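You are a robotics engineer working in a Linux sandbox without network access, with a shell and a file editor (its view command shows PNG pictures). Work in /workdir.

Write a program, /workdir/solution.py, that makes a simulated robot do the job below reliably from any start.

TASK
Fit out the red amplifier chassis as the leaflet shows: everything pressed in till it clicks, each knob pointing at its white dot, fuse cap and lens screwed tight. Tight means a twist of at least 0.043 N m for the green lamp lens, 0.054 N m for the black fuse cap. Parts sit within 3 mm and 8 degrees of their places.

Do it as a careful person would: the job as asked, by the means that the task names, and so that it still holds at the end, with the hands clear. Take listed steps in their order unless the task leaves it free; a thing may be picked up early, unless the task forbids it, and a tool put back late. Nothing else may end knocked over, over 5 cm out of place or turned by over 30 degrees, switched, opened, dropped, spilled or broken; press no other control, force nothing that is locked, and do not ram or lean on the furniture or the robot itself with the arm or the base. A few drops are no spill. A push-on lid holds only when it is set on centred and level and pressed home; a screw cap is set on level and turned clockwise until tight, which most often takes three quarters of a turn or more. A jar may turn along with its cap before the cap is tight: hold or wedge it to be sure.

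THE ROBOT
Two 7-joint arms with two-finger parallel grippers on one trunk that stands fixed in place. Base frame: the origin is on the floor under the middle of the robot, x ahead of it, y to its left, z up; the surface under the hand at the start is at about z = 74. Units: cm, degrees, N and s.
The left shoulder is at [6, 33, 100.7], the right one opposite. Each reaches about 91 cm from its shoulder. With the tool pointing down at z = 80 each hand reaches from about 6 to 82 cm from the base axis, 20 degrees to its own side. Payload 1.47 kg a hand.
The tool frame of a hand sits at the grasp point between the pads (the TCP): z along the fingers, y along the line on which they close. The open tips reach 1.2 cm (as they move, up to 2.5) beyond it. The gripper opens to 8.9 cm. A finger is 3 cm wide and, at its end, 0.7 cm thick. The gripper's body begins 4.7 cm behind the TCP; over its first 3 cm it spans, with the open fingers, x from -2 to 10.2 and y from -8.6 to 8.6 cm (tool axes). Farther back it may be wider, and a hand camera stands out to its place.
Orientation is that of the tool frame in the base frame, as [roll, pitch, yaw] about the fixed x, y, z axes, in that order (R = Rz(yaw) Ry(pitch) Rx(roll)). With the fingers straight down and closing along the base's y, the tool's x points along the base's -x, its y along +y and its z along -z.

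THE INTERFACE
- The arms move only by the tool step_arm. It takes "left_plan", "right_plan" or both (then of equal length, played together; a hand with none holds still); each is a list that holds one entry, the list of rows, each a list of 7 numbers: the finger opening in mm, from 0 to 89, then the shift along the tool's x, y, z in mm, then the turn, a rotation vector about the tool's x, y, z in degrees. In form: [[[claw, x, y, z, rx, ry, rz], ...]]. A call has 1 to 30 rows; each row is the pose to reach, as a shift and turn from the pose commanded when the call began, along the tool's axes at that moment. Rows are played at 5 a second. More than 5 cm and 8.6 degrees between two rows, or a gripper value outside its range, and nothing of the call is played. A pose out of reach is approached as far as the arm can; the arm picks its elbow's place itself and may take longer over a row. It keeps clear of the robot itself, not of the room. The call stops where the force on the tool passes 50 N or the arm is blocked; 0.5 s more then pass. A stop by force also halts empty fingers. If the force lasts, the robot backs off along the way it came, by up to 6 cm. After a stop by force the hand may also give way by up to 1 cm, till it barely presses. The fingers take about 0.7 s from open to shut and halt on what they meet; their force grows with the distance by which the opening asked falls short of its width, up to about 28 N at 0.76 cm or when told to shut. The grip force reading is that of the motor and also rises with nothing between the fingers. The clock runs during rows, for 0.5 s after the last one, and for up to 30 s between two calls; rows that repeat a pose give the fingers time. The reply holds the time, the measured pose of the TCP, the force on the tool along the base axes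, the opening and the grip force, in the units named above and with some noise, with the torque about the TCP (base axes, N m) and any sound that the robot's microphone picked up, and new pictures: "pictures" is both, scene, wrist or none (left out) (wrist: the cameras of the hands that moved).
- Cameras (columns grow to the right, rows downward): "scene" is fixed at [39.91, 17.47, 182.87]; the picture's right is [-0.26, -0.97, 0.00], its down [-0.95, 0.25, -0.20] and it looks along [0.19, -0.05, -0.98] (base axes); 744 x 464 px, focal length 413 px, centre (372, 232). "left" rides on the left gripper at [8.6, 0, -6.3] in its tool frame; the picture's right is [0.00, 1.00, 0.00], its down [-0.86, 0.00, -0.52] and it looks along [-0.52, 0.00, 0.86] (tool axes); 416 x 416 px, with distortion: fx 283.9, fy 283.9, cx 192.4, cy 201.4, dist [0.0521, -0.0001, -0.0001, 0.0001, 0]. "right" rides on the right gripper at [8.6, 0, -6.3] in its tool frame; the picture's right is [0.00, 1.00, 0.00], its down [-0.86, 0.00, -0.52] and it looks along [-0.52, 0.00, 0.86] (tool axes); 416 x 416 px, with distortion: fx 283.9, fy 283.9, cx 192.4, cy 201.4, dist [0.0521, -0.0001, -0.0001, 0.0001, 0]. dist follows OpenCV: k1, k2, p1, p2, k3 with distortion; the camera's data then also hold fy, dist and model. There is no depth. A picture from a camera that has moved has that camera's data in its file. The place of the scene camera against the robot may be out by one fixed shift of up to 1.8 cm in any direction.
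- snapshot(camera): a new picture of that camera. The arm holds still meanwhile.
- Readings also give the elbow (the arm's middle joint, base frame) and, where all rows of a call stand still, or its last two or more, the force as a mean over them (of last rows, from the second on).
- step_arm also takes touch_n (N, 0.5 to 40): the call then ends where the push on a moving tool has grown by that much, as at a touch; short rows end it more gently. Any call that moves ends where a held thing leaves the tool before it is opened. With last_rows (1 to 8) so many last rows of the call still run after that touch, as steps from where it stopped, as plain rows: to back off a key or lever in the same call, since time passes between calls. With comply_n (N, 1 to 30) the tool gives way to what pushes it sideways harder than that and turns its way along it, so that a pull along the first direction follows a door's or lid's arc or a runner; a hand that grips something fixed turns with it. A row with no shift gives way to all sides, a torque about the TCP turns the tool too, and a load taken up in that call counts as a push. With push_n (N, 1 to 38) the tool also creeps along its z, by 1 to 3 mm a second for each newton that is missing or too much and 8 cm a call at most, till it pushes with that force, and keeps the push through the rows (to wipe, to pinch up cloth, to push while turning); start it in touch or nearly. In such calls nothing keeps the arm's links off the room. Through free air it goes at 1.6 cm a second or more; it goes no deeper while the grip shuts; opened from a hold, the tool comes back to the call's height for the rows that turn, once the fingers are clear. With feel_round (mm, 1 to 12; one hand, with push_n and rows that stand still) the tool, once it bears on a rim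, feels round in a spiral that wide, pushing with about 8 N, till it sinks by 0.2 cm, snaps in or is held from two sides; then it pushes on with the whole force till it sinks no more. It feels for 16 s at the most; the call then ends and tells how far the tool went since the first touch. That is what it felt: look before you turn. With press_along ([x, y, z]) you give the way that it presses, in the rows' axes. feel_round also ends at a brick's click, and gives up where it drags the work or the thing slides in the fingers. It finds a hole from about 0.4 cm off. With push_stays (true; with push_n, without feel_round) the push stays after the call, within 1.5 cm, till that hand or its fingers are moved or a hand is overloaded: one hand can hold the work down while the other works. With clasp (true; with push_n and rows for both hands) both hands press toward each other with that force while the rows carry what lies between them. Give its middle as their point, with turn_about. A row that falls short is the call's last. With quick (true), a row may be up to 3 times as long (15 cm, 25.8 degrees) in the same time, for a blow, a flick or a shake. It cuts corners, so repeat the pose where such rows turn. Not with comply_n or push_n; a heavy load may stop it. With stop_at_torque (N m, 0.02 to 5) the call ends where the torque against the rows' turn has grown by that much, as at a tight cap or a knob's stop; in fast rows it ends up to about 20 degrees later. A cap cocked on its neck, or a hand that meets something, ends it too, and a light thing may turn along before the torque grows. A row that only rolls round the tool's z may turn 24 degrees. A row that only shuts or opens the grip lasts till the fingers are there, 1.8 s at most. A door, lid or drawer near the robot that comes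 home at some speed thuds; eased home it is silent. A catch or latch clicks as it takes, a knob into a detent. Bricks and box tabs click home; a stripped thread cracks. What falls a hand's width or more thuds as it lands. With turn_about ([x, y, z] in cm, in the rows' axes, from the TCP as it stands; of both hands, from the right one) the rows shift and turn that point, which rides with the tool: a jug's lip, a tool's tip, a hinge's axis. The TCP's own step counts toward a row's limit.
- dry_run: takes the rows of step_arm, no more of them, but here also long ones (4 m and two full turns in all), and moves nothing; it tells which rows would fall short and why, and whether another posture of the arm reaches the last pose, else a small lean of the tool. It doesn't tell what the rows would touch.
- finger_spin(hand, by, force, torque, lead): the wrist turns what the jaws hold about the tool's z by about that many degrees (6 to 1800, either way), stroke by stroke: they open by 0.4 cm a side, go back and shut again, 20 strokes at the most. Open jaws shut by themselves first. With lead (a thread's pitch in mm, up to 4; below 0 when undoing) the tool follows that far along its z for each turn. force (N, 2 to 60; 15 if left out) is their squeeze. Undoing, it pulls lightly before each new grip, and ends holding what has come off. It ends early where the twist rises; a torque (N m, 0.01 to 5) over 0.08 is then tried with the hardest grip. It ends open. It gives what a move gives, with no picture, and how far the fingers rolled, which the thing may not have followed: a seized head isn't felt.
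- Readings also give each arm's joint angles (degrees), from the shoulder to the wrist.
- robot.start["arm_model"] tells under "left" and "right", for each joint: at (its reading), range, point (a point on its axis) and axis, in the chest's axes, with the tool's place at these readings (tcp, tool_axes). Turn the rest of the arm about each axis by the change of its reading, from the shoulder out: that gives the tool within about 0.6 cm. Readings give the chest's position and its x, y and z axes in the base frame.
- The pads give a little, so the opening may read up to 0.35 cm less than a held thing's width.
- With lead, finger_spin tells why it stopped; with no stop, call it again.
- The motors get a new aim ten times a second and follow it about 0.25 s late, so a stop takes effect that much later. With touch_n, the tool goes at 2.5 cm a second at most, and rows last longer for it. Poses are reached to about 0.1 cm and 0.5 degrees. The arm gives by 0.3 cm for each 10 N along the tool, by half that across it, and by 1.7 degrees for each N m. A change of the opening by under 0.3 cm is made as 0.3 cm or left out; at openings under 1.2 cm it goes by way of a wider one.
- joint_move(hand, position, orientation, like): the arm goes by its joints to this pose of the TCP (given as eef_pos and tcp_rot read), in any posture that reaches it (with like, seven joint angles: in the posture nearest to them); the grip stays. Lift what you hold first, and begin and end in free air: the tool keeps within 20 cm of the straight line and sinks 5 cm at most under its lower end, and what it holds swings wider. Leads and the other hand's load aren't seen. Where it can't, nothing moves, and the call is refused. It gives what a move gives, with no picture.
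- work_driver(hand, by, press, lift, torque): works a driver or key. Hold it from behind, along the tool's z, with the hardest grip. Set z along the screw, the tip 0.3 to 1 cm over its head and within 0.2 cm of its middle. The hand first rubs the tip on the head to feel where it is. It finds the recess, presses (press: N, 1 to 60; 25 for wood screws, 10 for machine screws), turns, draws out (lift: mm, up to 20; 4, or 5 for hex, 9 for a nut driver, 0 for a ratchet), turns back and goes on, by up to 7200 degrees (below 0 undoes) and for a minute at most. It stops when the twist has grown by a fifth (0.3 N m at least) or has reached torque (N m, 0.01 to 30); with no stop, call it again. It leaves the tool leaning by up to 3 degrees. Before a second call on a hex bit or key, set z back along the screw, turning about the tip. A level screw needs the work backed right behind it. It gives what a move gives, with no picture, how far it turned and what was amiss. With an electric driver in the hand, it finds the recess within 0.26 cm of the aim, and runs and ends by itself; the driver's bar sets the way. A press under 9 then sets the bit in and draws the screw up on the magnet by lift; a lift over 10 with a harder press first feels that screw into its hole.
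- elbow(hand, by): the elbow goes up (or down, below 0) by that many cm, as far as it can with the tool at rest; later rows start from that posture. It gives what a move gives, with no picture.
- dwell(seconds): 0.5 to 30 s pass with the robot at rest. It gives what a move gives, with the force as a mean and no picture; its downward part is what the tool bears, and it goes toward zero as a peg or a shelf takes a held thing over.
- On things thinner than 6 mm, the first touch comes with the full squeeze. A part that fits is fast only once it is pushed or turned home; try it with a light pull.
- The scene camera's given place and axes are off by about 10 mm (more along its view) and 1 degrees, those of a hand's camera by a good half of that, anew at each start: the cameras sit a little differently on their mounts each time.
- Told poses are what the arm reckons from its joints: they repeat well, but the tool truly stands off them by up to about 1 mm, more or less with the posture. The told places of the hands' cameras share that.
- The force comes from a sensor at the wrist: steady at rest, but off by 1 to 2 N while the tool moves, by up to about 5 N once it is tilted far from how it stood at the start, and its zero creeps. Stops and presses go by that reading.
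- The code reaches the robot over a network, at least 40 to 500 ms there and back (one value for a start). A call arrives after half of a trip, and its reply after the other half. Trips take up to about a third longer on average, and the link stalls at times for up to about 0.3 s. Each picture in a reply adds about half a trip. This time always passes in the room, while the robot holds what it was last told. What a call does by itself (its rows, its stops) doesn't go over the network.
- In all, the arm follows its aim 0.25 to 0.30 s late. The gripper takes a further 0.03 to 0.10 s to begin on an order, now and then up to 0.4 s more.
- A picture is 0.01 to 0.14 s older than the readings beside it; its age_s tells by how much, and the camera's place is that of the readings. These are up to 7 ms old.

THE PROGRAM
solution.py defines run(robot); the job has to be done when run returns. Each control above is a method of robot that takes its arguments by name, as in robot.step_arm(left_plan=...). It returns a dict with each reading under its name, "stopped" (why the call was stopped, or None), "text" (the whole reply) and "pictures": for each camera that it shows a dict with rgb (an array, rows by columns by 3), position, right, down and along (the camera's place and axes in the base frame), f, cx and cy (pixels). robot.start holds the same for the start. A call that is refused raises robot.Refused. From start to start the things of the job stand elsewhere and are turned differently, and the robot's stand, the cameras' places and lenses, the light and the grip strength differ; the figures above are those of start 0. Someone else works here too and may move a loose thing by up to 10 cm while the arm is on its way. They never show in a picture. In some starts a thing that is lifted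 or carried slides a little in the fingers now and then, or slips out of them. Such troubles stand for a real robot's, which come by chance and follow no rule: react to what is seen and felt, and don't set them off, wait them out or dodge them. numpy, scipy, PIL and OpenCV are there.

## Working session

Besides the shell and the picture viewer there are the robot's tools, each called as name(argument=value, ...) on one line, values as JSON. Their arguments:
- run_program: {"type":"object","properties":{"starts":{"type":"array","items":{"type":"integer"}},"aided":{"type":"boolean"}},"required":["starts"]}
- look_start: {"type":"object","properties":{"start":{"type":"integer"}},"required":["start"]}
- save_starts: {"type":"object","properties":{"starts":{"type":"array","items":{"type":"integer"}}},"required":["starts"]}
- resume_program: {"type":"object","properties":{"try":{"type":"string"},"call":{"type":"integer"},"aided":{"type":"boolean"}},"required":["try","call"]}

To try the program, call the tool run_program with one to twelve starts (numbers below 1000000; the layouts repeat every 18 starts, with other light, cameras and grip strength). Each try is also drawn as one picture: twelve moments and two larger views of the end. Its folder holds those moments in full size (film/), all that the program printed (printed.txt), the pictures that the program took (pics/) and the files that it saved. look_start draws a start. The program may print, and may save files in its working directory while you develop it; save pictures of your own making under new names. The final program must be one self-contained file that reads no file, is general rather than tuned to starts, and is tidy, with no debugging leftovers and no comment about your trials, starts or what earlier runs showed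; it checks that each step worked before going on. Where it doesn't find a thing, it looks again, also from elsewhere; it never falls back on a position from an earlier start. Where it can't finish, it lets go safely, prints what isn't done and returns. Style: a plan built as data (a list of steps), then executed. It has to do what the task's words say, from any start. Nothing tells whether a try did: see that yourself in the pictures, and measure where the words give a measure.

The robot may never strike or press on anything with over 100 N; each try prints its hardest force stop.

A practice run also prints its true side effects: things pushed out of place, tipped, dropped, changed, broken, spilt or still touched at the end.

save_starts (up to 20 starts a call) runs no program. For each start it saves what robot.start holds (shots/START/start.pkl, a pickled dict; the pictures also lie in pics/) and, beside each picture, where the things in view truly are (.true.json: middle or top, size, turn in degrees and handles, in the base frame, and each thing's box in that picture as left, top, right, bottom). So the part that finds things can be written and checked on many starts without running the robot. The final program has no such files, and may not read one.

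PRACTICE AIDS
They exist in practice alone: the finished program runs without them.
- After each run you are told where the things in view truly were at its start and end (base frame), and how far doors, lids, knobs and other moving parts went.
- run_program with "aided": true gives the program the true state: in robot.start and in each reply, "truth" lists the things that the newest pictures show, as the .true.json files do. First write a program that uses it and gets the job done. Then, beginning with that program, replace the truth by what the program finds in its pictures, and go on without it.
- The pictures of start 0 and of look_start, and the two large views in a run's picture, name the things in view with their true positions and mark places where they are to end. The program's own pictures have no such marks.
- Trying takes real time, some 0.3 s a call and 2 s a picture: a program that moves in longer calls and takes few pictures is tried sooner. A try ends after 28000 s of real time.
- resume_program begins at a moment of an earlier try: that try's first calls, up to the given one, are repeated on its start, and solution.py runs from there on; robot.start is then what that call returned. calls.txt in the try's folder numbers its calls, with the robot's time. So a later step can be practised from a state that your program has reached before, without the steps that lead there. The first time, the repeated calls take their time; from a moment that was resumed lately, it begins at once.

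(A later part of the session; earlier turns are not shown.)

```bash
cd /workdir && cat src/d_hand.py src/f_view.py
```

```text
# ---------------------------------------------------------------- moving a hand

class Hand:
    """One arm with its gripper: straight moves by rows, and swings by joints round the obstacles."""

    def __init__(self, robot, side, readings):
        self.robot, self.side, self.readings = robot, side, readings
        self.arm = Arm(robot.start, side)
        self.opening = min(self.gap, 8.9)
        self.load = np.zeros((0, 4))
        self.other, self.clicked = None, False
        self.rest = self.joints             # where it waits while the other hand works
        self.shunned = []                   # postures that the robot would not take
        self.random = np.random.default_rng(0)

    def read(self, name):
        return np.array(self.readings[f"{self.side}_{name}"], float)

    @property
    def pose(self):
        return pose(self.read("eef_pos"), Rotation.from_euler("xyz", self.read("tcp_rot"), degrees=True).as_matrix())

    @property
    def joints(self):
        return self.read("joint angles")

    @property
    def gap(self):
        return float(self.read("finger_gap"))

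    @property
    def laden(self):
        return self.gap > self.opening + 0.25 and self.read("grasp_force") > 8

    def call(self, control, **arguments):
        self.readings.update(getattr(self.robot, control)(**arguments))
        heard = self.readings["text"].partition("heard:")[2].partition("\n")[0]
        self.clicked |= "snap" in heard or "click" in heard
        if heard: log('    heard', heard[:80])  #L
        return not self.readings["stopped"]

    def play(self, shifts, turns, **options):
        """One call of rows, given in cm and degrees along the tool's axes; False where it was stopped."""
        rows = np.c_[np.full(len(shifts), 10.0 * self.opening), 10 * np.array(shifts), turns]
        return self.call("step_arm", **{f"{self.side}_plan": [rows.tolist()]}, **options)

    def move(self, target, step=2.0, **options):
        """Goes straight to the target; False where it was stopped on the way."""
        for _ in range(6):
            change = inverse(self.pose) @ target
            shift, spin = change[:3, 3], rotvec(change[:3, :3])
            rows = int(max(np.linalg.norm(shift) / step, np.linalg.norm(spin) / 6)) + 1
            share = np.arange(1, min(rows, 30) + 1)[:, None] / rows
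            if not self.play(share * shift, share * spin, **options):
                return False
            if rows <= 30:
                break
        return True

    def shift(self, by, step=2.0, **options):
        return self.move(shifted(self.pose, by), step, **options)

    def approach(self, target, step, touch):
        """Goes straight down to the target until it touches something; tells how high over that it ends."""
        short = np.inf
        for _ in range(4):
            before = short
            self.move(target, step, touch_n=touch)
            short = apart(self.pose, target)[0]
            if short < 0.12 or before - short < 0.15:
                break
        return (self.pose - target)[2, 3]

    def grip(self, opening):
        """Drives the fingers toward this opening and tells where they halt."""
        self.opening = float(np.clip(opening, 0, 8.9))
        self.play(np.zeros((4, 3)), np.zeros((4, 3)))
        return self.gap

    def wrench(self, readings=3):
        """Force and torque on the tool at rest, along its own axes."""
        taken = []
        for _ in range(readings):
            self.call("dwell", seconds=0.5)
            taken.append([self.read("wrist_force"), self.read("ft_torque")])
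        return np.mean(taken, 0) @ self.pose[:3, :3]

    def force(self, zero):
        """The force on the tool, in the base frame, over that of the wrench zero."""
        return self.read("wrist_force") - self.pose[:3, :3] @ zero[0]

    def bear_down(self, zero, centre):
        """Presses a little harder, straight down over this point."""
        aside = 0.02 * self.force(zero) + 0.5 * (centre - self.pose[:3, 3])
        self.shift((*aside[:2], -0.25), 0.15)

    def ease(self, zero):
        """Gives way until the tool no longer presses on anything."""
        for _ in range(12):
            if np.linalg.norm(self.force(zero)) < 4:
                break
            self.shift(0.025 * self.force(zero), 0.3)

    def haul(self, step, zero):
        """Makes this small move in the base frame with a gripped load, bearing it a little and letting it turn."""
        torque = self.read("ft_torque") - self.pose[:3, :3] @ zero[1]
        target = nudged(step @ self.pose, (0, 0, 0.8 * torque[2]))[0]
        self.move(shifted(target, 0.012 * (self.force(zero)[2] + 7) * Z), 0.15)

    def turn_down(self, axis, degrees, **options):
        """Turns clockwise about the upright through this point; False where it was stopped."""
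        start, rows = self.pose, int(np.ceil(abs(degrees) / 2))
        pivot = apply(inverse(start), (*axis[:2], start[2, 3]))
        turns = np.outer(np.arange(1, rows + 1) * -degrees / rows, start[2, :3])
        return self.play(np.zeros((rows, 3)), turns, turn_about=pivot.tolist(), **options)

    def feel_in(self, force, radius):
        """Presses straight down, feeling round for the hole."""
        self.play(np.zeros((3, 3)), np.zeros((3, 3)), push_n=force, feel_round=10 * radius,
                  press_along=(-self.pose[2, :3]).tolist())

    def clearance(self, q, solids, gap=None, load=None):
        """The least gap between the arm, the hand or its load and anything else, for a batch of postures."""
        links, tools = self.arm.spheres(q)
        hand = hand_spheres(self.gap if gap is None else gap)
        spheres = np.r_[hand, self.load if load is None else load]
        radii = ARM_SPHERES[:, 4]
        room = np.minimum(solids.clearance(links, LINK_ROOM), solids.clearance(carried(tools, spheres), spheres[:, 3]))
        front = np.concatenate([links[:, -4:], carried(tools, hand[-24:])], 1)
        front_radii = np.r_[radii[-4:], hand[-24:, 3]]
        column = np.broadcast_to(self.arm.shoulder - np.outer((0, 9, 18), Z), (len(links), 3, 3))
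        own = sphere_gaps(front, front_radii, np.concatenate([links[:, :7], column], 1), np.r_[radii[:7], 8, 7, 7])
        far_links, far_tool = self.other.arm.spheres(self.other.rest)
        far = np.concatenate([far_links, carried(far_tool, hand[-24:])], 1)
        other = sphere_gaps(np.concatenate([links, front], 1), np.r_[radii, front_radii], far, np.r_[radii, hand[-24:, 3]])
        shunned = [np.abs(np.atleast_2d(q) - posture).max(1) / 4 - 3 for posture in self.shunned]
        return np.minimum.reduce([room, own - 1.5, other - 5, *shunned])

    def posture(self, poses, solids, gap=None):
        """The best posture at the first pose from which rows lead through the others, or None."""
        arm, now = self.arm, self.joints
        q, reached = arm.solve(np.r_[arm.seeds(poses[0]), [now]], poses[0], 50)
        q = q[reached]
        if not len(q):
            return None
        way, fine = arm.follow(q, poses)
        flat = way.reshape(-1, 7)
        agility = arm.agility(flat).reshape(len(q), -1).min(1)
        clear = self.clearance(flat, Solids(), gap, np.zeros((0, 4)))
        clear = np.minimum(clear, solids.clearance(arm.spheres(flat)[0], LINK_ROOM) - 0.5)
        clear = clear.reshape(len(q), -1).min(1)
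        fine &= (agility > (2.5 if len(poses) > 1 else 1.0)) & (clear > 0)
        cost = (4 * np.maximum(0, 1 - agility / 5) - 0.5 * np.minimum(clear, 2) + np.abs(q - now).sum(1) / 200
                + np.abs(q[:, [2, 4, 6]]).max(1) / 100 + np.abs(q[:, 2]) / 100)
        return q[np.argmin(np.where(fine, cost, np.inf))] if fine.any() else None

    def route(self, goal, groups):
        """Postures between which the joints may run evenly to the goal, or None: two trees grown toward each other."""
        start = self.joints
        ends = [self.clearance(np.array([start, goal]), group) for group in groups]
        patience = 10       # within so many degrees from a tight end, the way has to gain a cm of room

        def free(a, b):
            q = np.linspace(a, b, int(np.abs(a - b).max() / 1.5) + 2)
            slack = np.abs(q[:, None] - [start, goal]).max(2) / patience - 0.15
            return all((self.clearance(q, group) >= np.minimum((end + slack).min(1), 1.8)).all() for group, end in zip(groups, ends))

        if free(start, goal):
            return [goal]
        trees = [[(start, None)], [(goal, None)]]
        low = np.maximum(np.minimum(start, goal) - 40, self.arm.low)
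        high = np.minimum(np.maximum(start, goal) + 40, self.arm.high)
        for n in range(1500):
            aim, patience = self.random.uniform(low, high), max(10, n / 10)
            near = min(trees[n % 2], key=lambda node: np.linalg.norm(node[0] - aim))
            if n % 4 > 1:       # little shifts of the tool find the way out of a tight place
                aim = self.arm.solve(near[0], pose(self.random.normal((0, 0, 2), 2)) @ self.arm.forward(near[0]), 6)[0][0]
            new = near[0] + (aim - near[0]) * min(1, self.random.uniform(5, 25) / (np.abs(aim - near[0]).max() + 0.1))
            if not free(near[0], new):
                continue
            trees[n % 2].append((new, near))
            meet = min(trees[1 - n % 2], key=lambda node: np.linalg.norm(node[0] - new))
            if free(new, meet[0]):
                halves = []
                for node in ((new, near), meet)[::1 - 2 * (n % 2)]:
                    halves.append([])
                    while node:
                        halves[-1].append(node[0])
                        node = node[1]
                way, out = halves[0][::-1] + halves[1], []
                while len(way) > 1:
                    way = way[next(k for k in range(len(way) - 1, 0, -1) if k == 1 or free(way[0], way[k])):]
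                    out.append(way[0])
                return out
        return None

    def climb(self, groups):
        """Goes straight up out of a tight place, as far as that helps."""
        q, rooms = self.joints, []
        for height in range(15):
            way, fine = self.arm.follow(q, [shifted(self.arm.forward(self.joints)[0], height * Z)])
            q, room = way[0, 0], np.array([self.clearance(way[0], group)[0] for group in groups])
            if height and (not fine[0] or self.arm.agility(q)[0] < 2 or room[0] < min(rooms[0][0] - 0.2, 1)):
                break
            rooms.append(room)
        least = np.min(rooms, 1)
        height = np.argmax(least >= min(1.5, least.max() - 0.2))
        if height:
            self.shift(height * Z, 1.5)

    def swing(self, goal, *groups):
        """Goes to a posture, round the first group of solids and as far as may be round the others."""
        if np.abs(goal - self.joints).max() > 3:
            self.climb(groups)
        for _ in range(4):
            way = self.route(goal, groups)
            if way and all(map(self.run_joints, way)):
                return
            if not way or np.array_equal(self.shunned[-1], goal):
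                break
        log('    no way', self.joints, goal.round(0), way is None)  #L
        self.shunned.append(goal)
        raise NoWay("the arm finds no way")

    def run_joints(self, goal, splits=0):
        """One leg of a route, in pieces that keep the tool near a straight line; False where the arm does not follow."""
        start = self.joints
        tools = self.arm.forward(np.linspace(start, goal, 9))
        track = tools[:, :3, 3]
        bow = np.linalg.norm(track - np.linspace(track[0], track[-1], 9), axis=1).max()
        sag = min(track[0, 2], track[-1, 2]) - track[:, 2].min()
        if splits < 5 and (bow > 8 or sag > 2 or np.abs(goal - start).max() > 100):
            return self.run_joints((start + goal) / 2, splits + 1) and self.run_joints(goal, splits + 1)
        try:
            if not self.call("joint_move", hand=self.side, position=track[-1].tolist(), like=goal.tolist(),
                             orientation=Rotation.from_matrix(tools[-1, :3, :3]).as_euler("xyz", True).tolist()):
                raise Trouble("the arm was stopped on its way")
            if np.ptp(self.arm.spheres([self.joints, goal])[0], axis=0).max() < 2.5:
                return True
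            log('    strayed', goal.round(0), self.joints)  #L
        except self.robot.Refused:
            log('    refused', start, goal.round(0), splits)  #L
            if splits < 2:
                return self.run_joints((start + goal) / 2, 2) and self.run_joints(goal, 2)
        self.shunned.append(goal)
        return False

    def go(self, poses, *groups):
        """Swings to the first of these poses that it can take; False if there is none."""
        solids = sum(groups, Solids())
        spheres = np.r_[hand_spheres(self.gap), self.load]
        poses = np.array(poses)
        fine = self.arm.within_reach(poses) & (solids.clearance(carried(poses, spheres), spheres[:, 3]) > 1.5)
        postures = (self.posture([T], solids) for T in poses[fine])
        for q in islice((q for q in postures if q is not None), 5):
            with suppress(NoWay):
                self.swing(q, *groups)
                return True
        return False


# ---------------------------------------------------------------- pictures

def blur(image, sigma):
    return cv2.GaussianBlur(image, (0, 0), sigma)


def ramp(value, zero, one):
    return np.clip((value - zero) / (one - zero), 0, 1)


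def sample(image, pixels):
    """The image's values at any array of pixel positions; zero outside."""
    count = pixels.size // 2
    grid = np.resize(pixels.astype(np.float32), (count // 1024 + 1, 1024, 2))
    values = cv2.remap(image, grid, None, cv2.INTER_LINEAR) / np.float32(255 if image.dtype == np.uint8 else 1)
    return values.reshape(-1, *image.shape[2:])[:count].reshape(pixels.shape[:-1] + image.shape[2:])


def packed(image):
    """An image of values from 0 to 1, in bytes."""
    return (image * np.float32(255)).astype(np.uint8)


def ring(radius, count, z=0.0):
    angles = np.arange(count) * 2 * np.pi / count
    return np.c_[radius * np.cos(angles), radius * np.sin(angles), np.full(count, z)]


def lattice(*axes):
    return np.stack(np.meshgrid(*axes, indexing="ij"), -1).reshape(-1, len(axes)).astype(float)


def nudged(frame, changes, pivot=(0, 0, 0)):
    """The frame after each of these level moves (x, y, turn about the upright through its point pivot)."""
    changes = np.atleast_2d(changes)
    centre = apply(frame, pivot)
    moves = np.tile(np.eye(4), (len(changes), 1, 1))
    moves[:, :3, :3] = Rotation.from_rotvec(np.outer(changes[:, 2], Z), degrees=True).as_matrix()
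    moves[:, :3, 3] = centre - moves[:, :3, :3] @ centre + changes * (1, 1, 0)
    return moves @ frame


def settle(score, frame, shift, spin, rounds, pivot=(0, 0, 0)):
    """Climbs to the best frame nearby, on a grid that is halved in each round."""
    steps = np.arange(-2, 3)
    grid = lattice(steps * shift, steps * shift, steps * spin if spin else [0])
    for n in range(rounds):
        frames = nudged(frame, grid / 2 ** n, pivot)
        scores = score(frames)
        frame = frames[np.argmax(scores)]
    return frame, scores.max()


class View:
    """A picture of a hand's camera; mount is how that camera really sits against its told place."""

    def __init__(self, picture, mount):
        self.told = pose(picture["position"], np.c_[picture["right"], picture["down"], picture["along"]])
        self.camera = self.told @ mount
        self.focal, self.bulge = picture["f"], picture["dist"][0]
        self.centre = np.array([picture["cx"], picture["cy"]])
        self.logs = np.log(np.asarray(picture["rgb"], np.float32) + 12)
        tint = self.logs - self.logs[..., 1:2]
        grey = (np.abs(tint).max(2) < 0.2) & (self.logs[..., 1] > 4.3)
        self.logs -= np.median(tint[grey], 0) if grey.sum() > 2000 else 0
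        red, green, blue = np.moveaxis(blur(self.logs, 0.8), 2, 0)
        self.red = ramp(red - green, 0.45, 0.75) * ramp(green - blue, 0.55, 0.35)
        self.wood = ramp(red - blue, 0.15, 0.3) * ramp(red - green, 0.6, 0.45) * ramp(green - blue, 0.05, 0.15)
        soft = blur(self.logs[..., 1], 1.2)
        xx, xy, yy = (cv2.Sobel(soft, -1, a, 2 - a, scale=0.25) for a in (2, 1, 0))
        self.specks = np.tanh(np.maximum(-(xx + yy) / 2 - np.hypot((xx - yy) / 2, xy), 0) / 0.04)

    def project(self, points, camera=None):
        camera = (self.camera if camera is None else camera).astype(points.dtype)
        local = (points - camera[:3, 3]) @ camera[:3, :3]
        flat = local[..., :2] / np.maximum(local[..., 2:], 1e-3)
        spread = np.minimum(flat[..., :1] ** 2 + flat[..., 1:] ** 2, 4)
        return np.clip(flat * (1 + self.bulge * spread) * self.focal + self.centre.astype(points.dtype), -3000, 3000)

    def read(self, image, frames, points):
        """The image's values at these points of each frame."""
        return sample(image, self.project(carried(frames, points)))

    def trace(self, pixels, height):
        """The points at this height that the pixels show."""
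        flat = seen = (np.asarray(pixels, float) - self.centre) / self.focal
        for _ in range(3):
            flat = seen / (1 + self.bulge * (flat ** 2).sum(-1, keepdims=True))
        rays = np.c_[flat, np.ones(len(flat))] @ self.camera[:3, :3].T
        return self.camera[:3, 3] + rays * (height - self.camera[2, 3]) / np.minimum(rays[:, 2:], -0.01)


# ---------------------------------------------------------------- finding the chassis and the rack

def chassis_pattern():
    """Points of the chassis with their weights: plus where it is red, minus where it is not."""
    deck = lattice(np.linspace(-21.3, 21.3, 29), np.linspace(-9.3, 9.3, 13), [DECK])
    deck = deck[World(np.eye(4), np.eye(4)).bare_chassis().clearance(deck[:, None] + Z, np.zeros(1)) > 0.99]
    around = np.r_[lattice((-22.7, 22.7), np.linspace(-9, 9, 13), [DECK]), lattice(np.linspace(-21, 21, 29), (-10.7, 10.7), [DECK])]
    posts = [ring(1.2, 6, 7.1) + (*at, 0) for at in OCTALS] + [ring(0.7, 6, 6.7) + (x, VALVE_ROW, 0) for x in PREAMPS]
    posts += [lattice(np.linspace(10, 17.4, 6), (6.5, 8), [11]), lattice(np.linspace(-5, 0.4, 6), (6.5, 8), [9.8])]
    groups = [(deck, 1.0), (around, -0.3), (np.concatenate(posts), -0.7)]
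    return np.concatenate([np.c_[points, np.full(len(points), weight / len(points))] for points, weight in groups])


def rack_pattern():
    """Points of the rack with their weights: plus where it is wood, minus where it is not."""
    (left, start, _), (right, end, _) = RACK
    top = lattice((left + 0.4, right - 0.4), np.linspace(start + 0.4, end - 0.4, 30), [RACK_TOP])
    ends = lattice(np.linspace(-1.4, 1.4, 6), (start + 0.4, end - 0.4), [RACK_TOP])
    around = lattice((left - 0.7, right + 0.7), np.linspace(start, end, 20), [RACK_TOP])
    beyond = lattice(np.linspace(-1.4, 1.4, 6), (start - 0.7, end + 0.7), [RACK_TOP])
    holes = np.concatenate([ring(0.3, 4, RACK_TOP) + (0, y, 0) for kind in KINDS for y in kind.holes])
    groups = [(top, 0.85), (ends, 0.15), (around, -0.35), (beyond, -0.15), (holes, -0.5)]
    return np.concatenate([np.c_[points, np.full(len(points), weight / len(points))] for points, weight in groups])


def find_pattern(view, image, pattern, height, yaws):
    """The frame on the bench where the pattern fits the image's largest patches best, and how well."""
    count, _, stats, centres = cv2.connectedComponentsWithStats((blur(image, 2) > 0.3).astype(np.uint8))
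    middle = np.r_[pattern[:, :2].mean(0), 0]
    best, soft = (None, 0.0), blur(image, 2.5)
    for n in 1 + np.argsort(-stats[1:count, cv2.CC_STAT_AREA])[:2]:
        at = view.trace([centres[n]], height + pattern[0, 2])[0]
        steps = np.arange(-12, 12.1, 1.5)
        frames = nudged(pose((*(at - middle)[:2], height)), lattice(steps, steps, yaws), middle)
        scores = view.read(soft, frames, pattern) @ pattern[:, 3]
        for k in np.argsort(-scores)[:6]:
            found = settle(lambda f: view.read(image, f, pattern) @ pattern[:, 3], frames[k], 0.6, 1.5, 4, middle)
            best = max(best, found, key=lambda b: b[1])
    return best


def find_chassis(view, height):
    return find_pattern(view, view.red, chassis_pattern(), height, np.arange(0, 360, 6))


def find_rack(view, height):
    return find_pattern(view, view.wood, rack_pattern(), height, np.arange(-20, 21, 4))


DIAL = np.r_[[1.95 * level(90 + a) for a in np.linspace(-135, 135, 11) if a], [2.36 * Y]]
DOTS = np.concatenate([DIAL + (x, CONTROL_ROW, DECK) for x in SHAFTS])


def spot_dots(view, chassis, reach):
    """The dots of the dials that the view shows, and their pixels, with the chassis up to reach from this frame."""
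    steps, soft = np.arange(-reach, reach + 0.01, 0.15), blur(view.specks, 1.3)
    frames = nudged(chassis, lattice(steps, steps, np.linspace(-1, 1, 5) * reach), DOTS.mean(0))
    deeper = np.linspace(-1.2, 1.2, 9) * reach if reach > 2 else (-0.35 * reach, 0, 0.35 * reach)
    frames = np.concatenate([pose(depth * view.camera[:3, 2]) @ frames for depth in deeper])
    best = frames[np.argmax(view.read(soft, frames, DOTS).sum(1))]
    neighbours = best @ [pose(pitch * X) for pitch in np.array([0, -1, 1]) * (SHAFTS[1] - SHAFTS[0])]
    here, *aside = view.read(soft, neighbours, DOTS).sum(1)
    if max(aside) > 1.1 * here:
        return DOTS[:0], DOTS[:0, :2]
    expected = []
    for dial in np.split(DOTS, len(SHAFTS)):
        frame = settle(lambda f: view.read(view.specks, f, dial).sum(1), best, 0.1, 0, 3)[0]
        expected.append(view.project(apply(frame, dial)))
    expected = pixels = np.concatenate(expected)
    window = lattice(np.arange(-2, 2.1, 0.5), np.arange(-2, 2.1, 0.5))
    for _ in range(3):
        weights = sample(view.specks, pixels[:, None] + window) ** 2 + 1e-9
        pixels = pixels + weights @ window / weights.sum(1, keepdims=True)
    seen = (sample(view.specks, pixels) > 0.25) & (np.linalg.norm(pixels - expected, axis=1) < 1.5)
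    seen &= np.repeat(seen.reshape(len(SHAFTS), -1).sum(1) >= 6, len(DIAL))
    return DOTS[seen], pixels[seen]


def fit_dots(views, chassis, mount, reach, calibrate=False):
    """The chassis's frame, and on request the camera's mount, that explain the dots best; None if too few show."""
    sights = [(view, *spot_dots(view, chassis, reach)) for view in views]
    sights = [sight for sight in sights if len(sight[1]) >= 16]
    if len(sights) < (5 if calibrate else 1):
        return None
    free = 1.0 if calibrate else 1e-4
    spread = np.r_[50, 50, 50, 0.1 * free, np.full(6, free), np.full(3 * len(sights), 0.03)]

    def unpack(v):
        return shifted(nudged(chassis, v[:3])[0], v[3] * Z), mount @ pose(v[4:7], turn(v[7:10], 1))

    def misses(v):
        frame, seat = unpack(v)
        out = [(view.project(apply(frame, dots), shifted(view.told @ seat, slack)) - pixels).ravel()
               for (view, dots, pixels), slack in zip(sights, v[10:].reshape(-1, 3))]
        return np.concatenate(out)

    def costs(v):
        miss = misses(v * spread)
        return np.r_[np.sign(miss) * np.sqrt(np.log1p(miss ** 2)), v]

    v = least_squares(costs, np.zeros(len(spread))).x * spread
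    return unpack(v) if np.median(np.abs(misses(v))) < 0.3 + reach / 2 else None
```

```bash
cd /workdir && cat src/g_parts.py src/h_eyes.py
```

```text
# ---------------------------------------------------------------- finding the parts

class Scan(View):
    """A view with its colours taken against the bench top, its edges, and what the hand hides."""

    def __init__(self, picture, mount, world, tool, spheres, on_chassis=False):
        super().__init__(picture, mount)
        rows, columns = self.red.shape
        pixels = lattice(np.arange(rows), np.arange(columns))[:, ::-1]
        ground = self.trace(pixels, world.bench[2, 3])
        self.rays = (ground - self.camera[:3, 3]).reshape(rows, columns, 3).astype(np.float32)
        hand = np.zeros((rows, columns), np.uint8)
        centres = apply(tool, spheres[:, :3])
        for at, depth, radius in zip(self.project(centres), apply(inverse(self.camera), centres)[:, 2], spheres[:, 3]):
            if depth > 4:
                cv2.circle(hand, tuple(int(a) for a in at), int((radius + 0.35) * self.focal / depth), 1, -1)
        self.free = hand == 0
        self.free[:3] = self.free[-3:] = self.free[:, :3] = self.free[:, -3:] = False
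        built = [(T, half + 0.25) for T, half in world.bare_chassis().boxes]
        built += [box((-w, -w, 0), (w, w, p.kind.length), p.frame) for p in world.parts if p.fitted for w in [p.kind.width / 2]]
        self.open = self.free if on_chassis else self.free & ~self.covers(Solids(built))
        x, y, _ = apply(inverse(world.bench), ground).T.reshape(3, rows, columns)
        bare = self.open & (x > BENCH[0][0]) & (x < 36) & (y > BENCH[0][1]) & (y < BENCH[1][1])
        self.tone = self.logs - self.backdrop(bare & ~self.covers(Solids([box(*RACK, world.bench)])))
        fine, broad = (np.array([cv2.Sobel(blur(self.logs, sigma), -1, 1 - n, n, scale=0.125) for n in (0, 1)]) for sigma in (0.9, 3.5))
        steep, gentle = (np.sqrt((gradient ** 2).sum(0).mean(2)) + 1e-6 for gradient in (fine, broad))
        strength = np.maximum(steep - gentle, 0)
        dx, dy = fine * (strength / steep)[..., None]
        crest = cv2.dilate(strength, np.ones((3, 3), np.uint8))
        edges = np.dstack([(dx * dx - dy * dy).mean(2), (2 * dx * dy).mean(2)]) / (crest ** 2 + 0.011 ** 2)[..., None]
        slopes = np.dstack([dx.mean(2), dy.mean(2)]) / (crest + 0.008)[..., None]
        red, green, blue = np.moveaxis(blur(self.tone, 0.7), 2, 0)
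        light, plain = (red + green + blue) / 3, ramp(np.abs(red - blue), 0.35, 0.2)
        paints = {"blue": ramp(blue - red, 0.45, 0.7), "orange": ramp(red - green, 0.35, 0.5) * ramp(green - blue, 0.2, 0.4),
                  "green": ramp(green - red, 0.2, 0.5) * ramp(green - blue, 0.1, 0.3),
                  "black": ramp(light, -0.25, -0.6) * plain, "dark": ramp(light, -0.08, -0.3) * plain,
                  "smoke": ramp(light, -0.08, -0.25) * ramp(light, -1.0, -0.7) * plain,
                  "bright": ramp(light, 0.0, 0.2) * plain, "dull": 1 - ramp(light, 0.0, 0.15) * plain,
                  "clear": np.maximum(ramp(light, -0.45, -0.2), 1 - plain),
                  "metal": ramp(cv2.dilate(light, np.ones((9, 9), np.uint8)), 0.0, 0.25) * plain,
                  "pale": ramp(light, -0.5, -0.2) * plain, "line": ramp(blur(light, 2) - light, -0.02, 0.06),
                  "pins": ramp(blur(strength, 1.5), 0.008, 0.03) * plain}
        self.sharp = {name: packed(image) for name, image in paints.items()} | {"edge": edges, "slope": slopes}
        self.open = packed(self.open)
        del self.rays
        self.soft = {name: blur(image, 1.5) for name, image in self.sharp.items()}

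    def marked(self, name, frames, rows, rough=False):
        """The values of a map at these marks of each frame, and how far each is in sight."""
        pixels = self.project(carried(frames, rows))
        values = sample((self.soft if rough else self.sharp)[name], pixels)
        if values.ndim == 3:
            u, v = np.moveaxis(unit(self.project(carried(frames, rows[:, :3] + 0.05 * rows[:, 6:])) - pixels + 1e-6), 2, 0)
            a, b = (v * v - u * u, -2 * u * v) if name == "edge" else (2 * u, 2 * v)
            values = a * values[..., 0] + b * values[..., 1]
        return values, sample(self.open, pixels)

    def covers(self, solids):
        """The pixels whose line of sight meets one of the solids."""
        hit = np.zeros(self.red.shape, bool)
        for T, half in solids.boxes + [(T, np.array([r, r, h])) for T, r, h in solids.cylinders]:
            eye = apply(inverse(T), self.camera[:3, 3])
            slopes = 1 / (np.moveaxis(self.rays @ T[:3, :3].astype(np.float32), 2, 0) + 1e-9)
            ends = [[float(s * h - e) * slope for h, e, slope in zip(half, eye, slopes)] for s in (-1, 1)]
            hit |= np.maximum(np.minimum(*ends).max(0), 0) < np.maximum(*ends).min(0)
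        return hit

    def backdrop(self, bare):
        """The colour that the empty bench top would have at each pixel."""
        logs, bare = self.logs[::4, ::4], bare[::4, ::4] & (np.ptp(self.logs[::4, ::4], axis=2) < 0.12)
        guess = np.full_like(logs, np.median(logs[bare]) if bare.sum() > 50 else 5.0)
        for sigma, below, above in ((20, 0.5, 0.3), (10, 0.25, 0.15), (6, 0.15, 0.1), (4, 0.12, 0.08)):
            step = (logs - guess).mean(2)
            weights = (bare & (step > -below) & (step < above)).astype(np.float32)[..., None]
            guess = (blur(logs * weights, sigma) + 0.03 * guess) / (blur(weights, sigma)[..., None] + 0.03)
        return cv2.resize(guess, self.red.shape[::-1])


# What the round parts look like. Bands: paint, then height and radius of either end. Faces: paint, height, radius, way.
BANDS = {
    CAPACITOR: (("pins", 0, 0.9, 1.1, 0.9), ("black", 1.1, 1.55, 1.9, 1.55), ("blue", 1.9, 1.72, 7.3, 1.72)),
    RECTIFIER: (("pins", 0, 0.9, 1.1, 0.9), ("orange", 1.1, 1.65, 3.3, 1.65), ("smoke", 4.2, 0.75, 8.6, 0.75),
                ("dark", 9.6, 1.1, 10.3, 0.5)),
    OUTPUT: (("pins", 0, 0.9, 1.1, 0.9), ("black", 1.1, 1.6, 3.2, 1.6), ("smoke", 4.05, 0.72, 6.85, 0.72),
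             ("dark", 7.55, 1.4, 8.45, 0.7)),
    PREAMP: (("pins", 0, 0.65, 0.8, 0.65), ("glass", 1.1, 1.07, 4.6, 1.07), ("smoke", 1.6, 0.48, 4.0, 0.48),
             ("dark", 4.75, 1.0, 5.5, 0.3)),
    CAN: (("metal", 0, 1.35, 6.2, 1.35),),
    FUSE: (("bright", 0, 0.32, 3.2, 0.32),),
    LENS: (("glass", 0, 1.0, 0.7, 1.0),),
    CAP: (("black", 0, 1.02, 2.4, 0.98),),
}
FACES = {
    CAPACITOR: (("pale", 7.3, 1.4, 1), ("glass", 7.3, 1.72, 1)), RECTIFIER: (("dark", 9.6, 1.1, 1),), OUTPUT: (("dark", 7.55, 1.4, 1),),
    PREAMP: (("dark", 4.75, 1.0, 1),), CAN: (("pale", 6.2, 1.35, 1), ("dark", 6.2, 0.55, 1), ("glass", 0, 1.3, -1)),
    FUSE: (("bright", 3.2, 0.32, 1),), LENS: (("green", 0.9, 0.8, 1), ("glass", 0.7, 1.0, 1)), CAP: (("dark", 2.4, 0.95, 1),),
}
KEY_PAINT = {CAPACITOR: "blue", RECTIFIER: "smoke", OUTPUT: "smoke", PREAMP: "smoke", CAP: "black", CAN: "metal"}
BLADE = np.array([(-0.6, -1.27), (0.6, -1.27), (0.57, 0.25), (0.1, 1.8), (-0.1, 1.8), (-0.57, 0.25)])


def marks(kind):
    """Sample points of a part whose x faces the camera: by paint, rows of point, outward normal and tangent."""
    out = {"edge": np.zeros((0, 9))}

    def add(paint, points, normal, tangents=(0, 0, 0)):
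        rows = np.concatenate(np.broadcast_arrays(np.array(points, float), normal, tangents), 1)
        out[paint] = np.r_[out.get(paint, np.zeros((0, 9))), rows].astype(np.float32)

    if kind is KNOB:
        corners = np.c_[BLADE, np.full(len(BLADE), kind.length)]
        for a, b in zip(corners, np.roll(corners, -1, 0)):
            count = int(np.linalg.norm(b - a) / 0.3) + 1
            add("edge", a + np.outer(np.arange(0.5, count) / count, b - a), Z, unit(b - a))
        add("bright", np.r_[lattice((-0.35, 0, 0.35), (-1, -0.6, -0.2), [2]), lattice((-0.3, 0.3), (0.2, 0.7), [2])], Z)
        add("line", lattice([0], (0.2, 0.5, 0.8, 1.1), [2]), Z)
        add("dull", np.r_[lattice((-0.4, 0.4), [-1.9], [2]), lattice((-1.2, 1.2), (-1.2, 1.2), [2]), [(0, 2.4, 2)]], Z)
        return out
    front = np.array([level(a) for a in (-50, -17, 17, 50)])
    for paint, low, first, high, last in BANDS[kind]:
        count = int((high - low) / 0.7) + 2
        for share in np.arange(0.5, count) / count:
            z, radius = low + share * (high - low), first + share * (last - first)
            if paint != "glass":
                add(paint, front * radius * 0.85 + z * Z, X)
            if paint != "pins":
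                add("edge", np.array([-Y, Y]) * radius + z * Z, X, unit([(0, s * (last - first), high - low) for s in (-1, 1)]))
            if paint in ("smoke", "black"):
                add("slope", np.array([-Y, Y]) * radius + z * Z, X, [-Y, Y])
        for z, radius in {"glass": (), "pins": (), "dark": ((low, first),)}.get(paint, ((low, first), (high, last))):
            add("edge", front * radius + z * Z, X, np.cross(Z, front))
    around = "dull" if kind in (CAN, FUSE) else "clear"
    add(around, lattice([0], np.array([-1, 1]) * (kind.width / 2 + 0.4), np.linspace(0.3, kind.length - 0.3, 4)), X)
    add(around, lattice([0], [0], (-1.1, -0.7, kind.length + 0.7, kind.length + 1.1)), X)
    for paint, z, radius, way in FACES[kind]:
        if paint != "glass":
            add(paint, ring(0.7 * radius, 12, z), way * Z)
        add("edge", ring(radius, 12, z), way * Z, np.cross(Z, ring(1, 12)))
    return out


MARKS = {kind: marks(kind) for kind in KINDS}


def likeness(kind, frames, scans, rough=False):
    """How well each frame of a part of this kind matches the scans, from 0 to 1."""
    sums, best_shown = np.zeros((2, len(MARKS[kind]), len(frames))), np.zeros(len(frames))
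    for scan in scans:
        shown = sample(scan.open, scan.project(carried(frames, kind.spheres))).mean(1)
        best_shown = np.maximum(best_shown, shown)
        some = np.flatnonzero(shown > 0.4)
        if not len(some):
            continue
        F = frames[some].astype(np.float32)
        eye = unit(scan.camera[:3, 3] - F[:, :3, 3] - F[:, :3, 2] * kind.length / 2)
        if kind is not KNOB:
            F[:, :3, 1] = unit(np.cross(F[:, :3, 2], eye) + 1e-6 * F[:, :3, 1])
            F[:, :3, 0] = np.cross(F[:, :3, 1], F[:, :3, 2])
        facing = (eye[:, None] @ F[:, :3, :3])[:, 0].astype(np.float32)
        for n, (paint, rows) in enumerate(MARKS[kind].items()):
            values, weights = scan.marked(paint, F, rows, rough)
            weights = weights * np.clip(facing @ rows[:, 3:6].T, 0, 1) * shown[some, None] ** 3
            weights *= rows[:, 2] >= np.where(F[:, 2:3, 2] > 0.8, kind.pins, -9)
            sums[:, n, some] += (weights * values).sum(1), weights.sum(1)
    edge, seen = sums[:, 0]
    paint, shown = sums[:, 1:]
    weights = shown / (shown + 3) + 1e-6
    colour = np.exp((weights * np.log(0.05 + 0.95 * np.clip(paint / (shown + 1e-3), 0, 1))).sum(0) / weights.sum(0))
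    return np.sqrt(np.maximum(edge / (seen + 3), 0) * colour * best_shown)


def candidates(kind, places, yaws):
    """Frames in which a loose part may rest with its middle over these places; with no yaws, those of a round one upright."""
    rests = [pose(R=turn(Z, yaw)) if kind is KNOB else lying(kind, np.zeros(3), yaw) for yaw in yaws if kind is not LENS]
    rests += [np.eye(4)] if kind not in (KNOB, FUSE) and not len(yaws) else []
    frames = np.tile(np.reshape(rests, (-1, 4, 4)), (len(places), 1, 1, 1))
    frames[..., :3, 3] += places[:, None]
    return frames.reshape(-1, 4, 4)


def polish(kind, frame, scans):
    """The best frame near this one, and its likeness."""
    spin = 0 if kind is not KNOB and frame[2, 2] > 0.8 else 20 / max(kind.length, 4)
    return settle(lambda f: likeness(kind, f, scans), frame, 0.16, spin, 4, (0, 0, kind.length / 2))


def track(kind, frame, scans):
    """The best frame within about 2 cm of this one, and its likeness."""
    steps = np.arange(-2, 2.1, 0.4)
    spins = (0,) if kind is not KNOB and frame[2, 2] > 0.8 else np.arange(-24, 25, 8)
    frames = nudged(frame, lattice(steps, steps, spins), (0, 0, kind.length / 2))
    rough = frames[np.argmax(likeness(kind, frames, scans, True))]
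    return max(polish(kind, frame, scans), polish(kind, rough, scans), key=lambda match: match[1])


def has_room(kind, frames, solids, overlap=0.35):
    """Whether a part in each of these frames keeps out of the solids."""
    return solids.clearance(carried(frames, kind.spheres), kind.spheres[:, 3]) > -overlap


def search(kind, world, scans, places, count):
    """The best matches for a loose part of this kind over these places and in the rack: (likeness, part)."""
    lifted = places + (kind.rest or (kind.length,))[0] * Z
    seen = np.array([sample(scan.open, scan.project(lifted)) for scan in scans])
    keyed = np.array([sample(scan.soft[KEY_PAINT.get(kind, "bright")], scan.project(lifted)) for scan in scans])
    keyed = (keyed * seen).sum(0) > 0.4 * seen.sum(0) + 0.1
    frames = np.r_[candidates(kind, places[keyed], np.arange(0, 360, 10)), candidates(kind, places, ())]
    fixed = sum((part.solids() for part in world.parts), Solids([box(*RACK, world.bench)]) + world.bare_chassis())
    frames = frames[has_room(kind, frames, fixed, 0.5)]
    scores = np.concatenate([likeness(kind, chunk, scans, True) for chunk in np.array_split(frames, len(frames) // 4000 + 1)])
    middles, found = carried(frames, kind.length / 2 * Z[None])[:, 0], []
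    while len(found) < count and len(frames) and scores.max() > 0.15:
        best = np.argmax(scores)
        frame, score = polish(kind, frames[best], scans)
        found.append((score * has_room(kind, frame[None], fixed)[0], Part(kind, frame)))
        alike = (frames[:, :3, 1:3] * frames[best, :3, 1:3]).sum(1)[:, 0 if kind is KNOB else 1] > 0.85
        scores[alike & (np.linalg.norm(middles - middles[best], axis=1) < 1.2)] = 0
    for hole in world.holes(kind):
        frame, score = polish(kind, hole, scans)
        found.append((score, Part(kind, frame)))
    return sorted(found, key=lambda match: -match[0])


# The likeness that a part mostly reaches where it really is: lying, and standing.
USUAL = {CAPACITOR: (0.62, 0.53), RECTIFIER: (0.5, 0.39), OUTPUT: (0.55, 0.39), PREAMP: (0.55, 0.42), CAN: (0.6, 0.61),
         FUSE: (0.68, 0.58), LENS: (0.58, 0.58), CAP: (0.68, 0.66), KNOB: (0.75, 0.75)}
# The least likeness of a part that sits in its place on the chassis.
SEATED = {CAPACITOR: 0.25, RECTIFIER: 0.2, OUTPUT: 0.17, PREAMP: 0.2, CAN: 0.4, FUSE: 0.42, LENS: 0.4, CAP: 0.45, KNOB: 0.45}


BENCH_TOP = lattice(np.arange(BENCH[0][0], 36, 0.5), np.arange(BENCH[0][1], BENCH[1][1], 0.5), [0])
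DECK_TOP = lattice(np.arange(-22, 22, 0.5), np.arange(-10, 10, 0.5), [DECK])


def find_parts(world, scans, places):
    """The loose parts over these places that explain the scans best, no more of a kind than the world lacks."""
    due = {kind: kind.count - sum(p.kind is kind for p in world.parts) for kind in KINDS}
    matches = [(score / USUAL[kind][int(part.stands)], part) for kind in KINDS if due[kind]
               for score, part in search(kind, world, scans, places, 3 * due[kind] + 5)]
    parts = []
    for belief, part in sorted(matches, key=lambda match: -match[0]):
        taken = sum((other.solids() for other in parts), Solids())
        if belief > 0.7 and due[part.kind] and has_room(part.kind, part.frame[None], taken, min(0.6, part.kind.width / 2))[0]:
            part.belief = belief  #L
            due[part.kind] -= 1
            parts.append(part)
    log('   found', len(parts), 'weakest', [(p.kind.name, round(float(p.belief), 2), off(p)) for p in parts[-2:]])  #L
    return parts


def rim(centre, radius, count=16):
    """Edge marks round a level circle."""
    return np.c_[ring(radius, count) + centre, np.zeros((count, 3)), np.cross(Z, ring(1, count))]


def border(low, high, spacing=1.5):
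    """Edge marks round the top of a box."""
    (a, b, _), (c, d, z) = low, high
    sides = [(lattice((a, c), np.arange(b + 0.5, d, spacing), [z]), Y), (lattice(np.arange(a + 0.5, c, 0.5), (b, d), [z]), X)]
    return np.concatenate([np.c_[points, 0 * points, 0 * points + way] for points, way in sides])


RACK_EDGES = np.concatenate([border(*RACK)] + [rim((0, y, RACK_TOP), kind.outline[0][1] + 0.11, 12)
                                               for kind in KINDS if kind is not FUSE for y in kind.holes])


def fit_edges(edges, frame, scans, reach):
    """The frame nearby where these edge marks lie best on the scans' edges."""
    def score(frames, rough):
        return sum(np.prod(scan.marked("edge", frames, edges, rough), 0).sum(1) for scan in scans)

    middle = edges[:, :3].mean(0)
    frame = settle(lambda f: score(f, True), frame, reach / 3, reach / 2, 2, middle)[0]
    return settle(lambda f: score(f, False), frame, 0.06, 0.15, 3, middle)[0]


def closed_end(scan, centre, outward):
    """Above zero where a can's end at this place shows the small hole of its top, below zero where it is open."""
    frames = along(centre, outward) @ [pose(d) for d in lattice((-0.1, 0, 0.1), (-0.15, 0, 0.15), np.linspace(-0.6, 0.6, 13))]
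    hole, lid, bore, wall = (scan.read(scan.tone.mean(2), frames, ring(radius, 16)) for radius in (0.4, 0.7, 1.0, 1.3))
    return np.quantile(lid - hole, 0.45, 1).max() - np.quantile(wall - bore, 0.45, 1).max() + 0.05


# ---------------------------------------------------------------- looking

SURFACE = 74.0
# Until the bench has been seen, everything low ahead of the robot and everything off to its sides counts as solid.
WALLS = Solids([box((-90, 49, 0), (150, 90, 200))])
UNSEEN = WALLS + Solids([box((37, -90, 0), (150, 90, SURFACE + 14)), box((37, -90, 0), (150, -14, 150)),
                         box((-20, -48, 60), (17, 48, SURFACE))])
# Place along the dials, distance, lean, bearing and roll of the views that calibrate the camera.
CALIBRATION = ((-7, 25, 0, 0, 0), (0, 24, 0, 0, 60), (-13, 22, 15, 0, 120), (-3, 22, 35, 0, 60), (-15, 22, 40, 0, 0),
               (-9, 22, 35, 0, -60), (-2, 22, 15, 0, -120), (-14, 24, 0, 0, -60), (1, 22, 30, 0, 0))
# Places on the bench top that a survey looks at, and those that it adds where a part is still missing.
SURVEY = ((22, -8), (12, -8), (4, -8), (-6, -8), (-6, 4), (4, 8), (-6, 16), (4, 22), (-6, 28), (4, 36), (-6, 39),
          (-6, 50), (4, 50), (14, 50), (24, 50))
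WIDER_SURVEY = ((32, 50), (32, 35), (32, 20), (32, 5), (32, -8), (18, -3), (10, 2), (9, 14), (9, 28), (10, 42), (0, 46),
                (-9, 34), (-9, 10), (0, -4))
DECK_SURVEY = ((-17, 4), (-6, 4), (6, 4), (17, 4), (17, -5), (6, -5), (-6, -5), (-17, -5))


class Eyes:
    """Finds things with the camera of the working hand."""

    def __init__(self, hand):
        self.hand, self.mount, self.world = hand, np.eye(4), None

    def picture(self):
        self.hand.call("dwell", seconds=0.8)
        self.hand.call("snapshot", camera=self.hand.side)
        keep(self)  #L
        return self.hand.readings["pictures"][self.hand.side]

    def scan(self, on_chassis=False):
        picture, hand = self.picture(), self.hand
        return Scan(picture, self.mount, self.world, hand.pose, np.r_[hand_spheres(hand.gap), hand.load], on_chassis)

    def aim(self, point, groups, distance, lean=0.0, bearing=0.0, roll=0.0):
        """Takes the camera to the free viewpoint nearest to the one asked; bearing 0 looks away from the shoulder."""
        outward = heading(point - self.hand.arm.shoulder)
        wish = pointing(outward + bearing, lean)[:, 2]
        ways = [(bearing, lean), (0, 0)] + [(b, a) for a in (12, 24, 36, 48) for b in range(0, 360, 45)]
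        ranked = []
        for b, a in ways:
            axes = pointing(outward + b, a)
            cost = np.degrees(np.arccos(min(1, axes[:, 2] @ wish)))
            ranked += [(cost + abs(r) / 4, pose(point - distance * axes[:, 2], axes @ turn(Z, 90 + b + roll + r)))
                       for r in range(-180, 180, 30)]
        return self.hand.go([camera @ inverse(CAMERA_IN_TOOL) for _, camera in sorted(ranked, key=lambda r: r[0])], *groups)

    def unsurveyed(self):
        """The known solids, and the whole bench top taken as full of parts."""
        return [self.world.solids(), Solids([box((BENCH[0][0], -14, 0), (40, 57, 11), self.world.bench)])]

    def overview(self, groups):
        """Views of the whole bench, one after the other."""
        for x, y in ((66, 16), (72, 28), (72, 2), (56, 16)):
            if self.aim(np.array([x, y, SURFACE]), groups, 55, 20, 15):
                yield View(self.picture(), self.mount)

    def find_bench(self):
        for view in self.overview([UNSEEN]):
            chassis, red = find_chassis(view, SURFACE)
            bench, wood = find_rack(view, SURFACE)
            log('overview', round(red, 2), round(wood, 2))  #L
            if red > 0.55 and wood > 0.42:
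                self.world = World(bench, chassis)
                if self.calibrate():
                    if self.aim(apply(bench, (0, 21, 0)), [UNSEEN], 50, 10):
                        view = View(self.picture(), self.mount)
                    view.camera = view.told @ self.mount
                    self.world.bench = find_rack(view, self.world.chassis[2, 3])[0]
                    return self.world
        raise Trouble("the chassis or the rack is not to be found")

    def calibrate(self):
        """Learns how the camera sits, and where the chassis is, from the dots of the dials."""
        world = self.world
        views = [View(self.picture(), self.mount) for x, *view in CALIBRATION
                 if self.aim(apply(world.chassis, (x, CONTROL_ROW, DECK)), self.unsurveyed() + [WALLS], *view)]
        for reach in (2.6, 0.5):
            fit = fit_dots(views, world.chassis, self.mount, reach, calibrate=True)
            if fit is None:
                return False
            world.chassis, self.mount = fit
            for view in views:
                view.camera = view.told @ self.mount
        log('mount', self.mount[:3, 3], rotvec(self.mount[:3, :3]), 'chassis', world.chassis[:3, 3], heading(world.chassis[:3, 0]).round(2), choff(world))  #L
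        return True

    def locate_chassis(self, moved=False):
        """Checks where the chassis stands, and looks for it afresh where it is not there."""
        world = self.world
        for search_first in (False, True):
            if search_first:
                view = next(self.overview(self.unsurveyed() + [UNSEEN]), None)
                found = view and find_chassis(view, world.chassis[2, 3])
                if not found or found[1] < 0.4:
                    break
                world.move_chassis(found[0])
                moved = True
            views, fit = [], None
            for x, lean, roll in ((-7, 10, 0), (-2, 25, 50), (-12, 25, -50), (-7, 0, 120)):
                if self.aim(apply(world.chassis, (x, CONTROL_ROW, DECK)), self.unsurveyed(), 26, lean, 0, roll):
                    views.append(View(self.picture(), self.mount))
                    fit = fit_dots(views, world.chassis, self.mount, 1.5)
                    log('  chassis', fit and ((fit[0] - world.chassis)[:2, 3], round(apart(fit[0], world.chassis)[1], 2)), choff(world))  #L
                    if fit and not moved and np.less(apart(fit[0], world.chassis), (0.15, 0.4)).all():
                        return
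            if fit:
                world.move_chassis(fit[0])
                return
        raise Trouble("the chassis is not to be found")

    def survey(self):
        """Finds all the loose parts anew."""
        world, scans = self.world, []
        for places, lean in ((SURVEY, 0), (WIDER_SURVEY, 15)):
            scans += [self.scan() for x, y in places if self.aim(apply(world.bench, (x, y, 0)), self.unsurveyed(), 27, lean)]
            if not world.parts:
                world.bench = fit_edges(RACK_EDGES, world.bench, scans, 0.6)
                log('bench', world.bench[:3, 3], heading(world.bench[:3, 0]).round(2))  #L
            world.parts = list(world.placed.values())
            world.parts += find_parts(world, scans, apply(world.bench, BENCH_TOP))
            if len(world.parts) == len(PLAN):
                break
        else:
            scans = [self.scan(on_chassis=True) for x, y in DECK_SURVEY
                     if self.aim(apply(world.chassis, (x, y, DECK)), self.unsurveyed(), 26)]
            world.parts += find_parts(world, scans, apply(world.chassis, DECK_TOP))
        for can in world.loose(CAN):
            if not can.stands:
                self.tell_ends(can)

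    def tell_ends(self, can):
        """Looks at a lying can's ends and turns its frame round where the foot is not the open one."""
        vote = 0.0
        ends = [(apply(can.frame, (0, 0, z)), way) for z, way in ((0, -1), (CAN.length, 1))]
        for centre, way in sorted(ends, key=lambda end: np.linalg.norm(end[0] - self.hand.arm.shoulder)):
            outward = way * can.frame[:3, 2]
            bearing = heading(-outward) - heading(centre - self.hand.arm.shoulder)
            if self.aim(centre, self.unsurveyed(), 24, 36, bearing):
                scan = self.scan(self.world.on_deck(can))
                if unit(scan.camera[:3, 3] - centre) @ outward > 0.25:
                    vote += way * closed_end(scan, centre, outward)
            if abs(vote) > 0.3:
                break
        log('   can ends', round(vote, 2))  #L
        if vote < 0:
            can.frame = can.frame @ pose(CAN.length * Z, turn(X, 180))

    def confirm(self, part, scans, least=0.65):
        """Refines the frame of a loose part; Trouble where the scans do not show it there."""
        frame, score = track(part.kind, part.frame, scans)
        belief = score / USUAL[part.kind][int(part.stands)]
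        log('  confirm', round(belief, 2), (Part(part.kind, frame).middle - part.middle)[:2], round(apart(frame, part.frame)[1], 1), off(Part(part.kind, frame)))  #L
        if belief < least:
            raise Trouble(f"the {part.kind.name} is not where it was")
        part.frame = frame

    def examine(self, part):
        """Looks closely at a loose part from above, from two sides."""
        lean = 25 if part.stands and part.kind.length > 3 else 10
        scans = [self.scan(self.world.on_deck(part)) for roll in (-30, 30)
                 if self.aim(part.middle, [self.world.solids()], 22, lean, 2 * roll, roll)]
        self.confirm(part, scans)
        return scans

    def still_there(self, part, scans):
        """A last look at a part from just over it, and from the sides again where that leaves a doubt."""
        seen, scan = part.frame, self.scan(self.world.on_deck(part))
        if sample(scan.open, scan.project(apply(seen, part.kind.spheres[:, :3]))).mean() < 0.7 or scan.camera[2, 2] > -0.55:
            return True
        frame, score = polish(part.kind, seen, [scan])
        log('  last look', round(score / USUAL[part.kind][int(part.stands)], 2), np.round(apart(frame, seen), 2))  #L
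        if score < 0.5 * USUAL[part.kind][int(part.stands)] or apart(frame, seen)[0] > 0.5:
            return False
        self.confirm(part, scans + [scan])
        return True

    def inspect(self, step):
        """Looks at a seat, from up to four sides; True where the step's part sits there as it should."""
        seat = self.world.seat(step)
        for bearing in (0, 70, -70, 180):
            if self.aim(apply(seat, (0, 0, step.kind.length / 2)), self.unsurveyed(), 23, 25, bearing):
                frame, score = polish(step.kind, seat, [self.scan(on_chassis=True)])
                log('  inspect', f'#{len(PICS) - 1}', round(score, 2), np.round(apart(frame, seat), 2))  #L
                if score > SEATED[step.kind] and apart(frame, seat)[1] < 6:
                    return True
        return False
```

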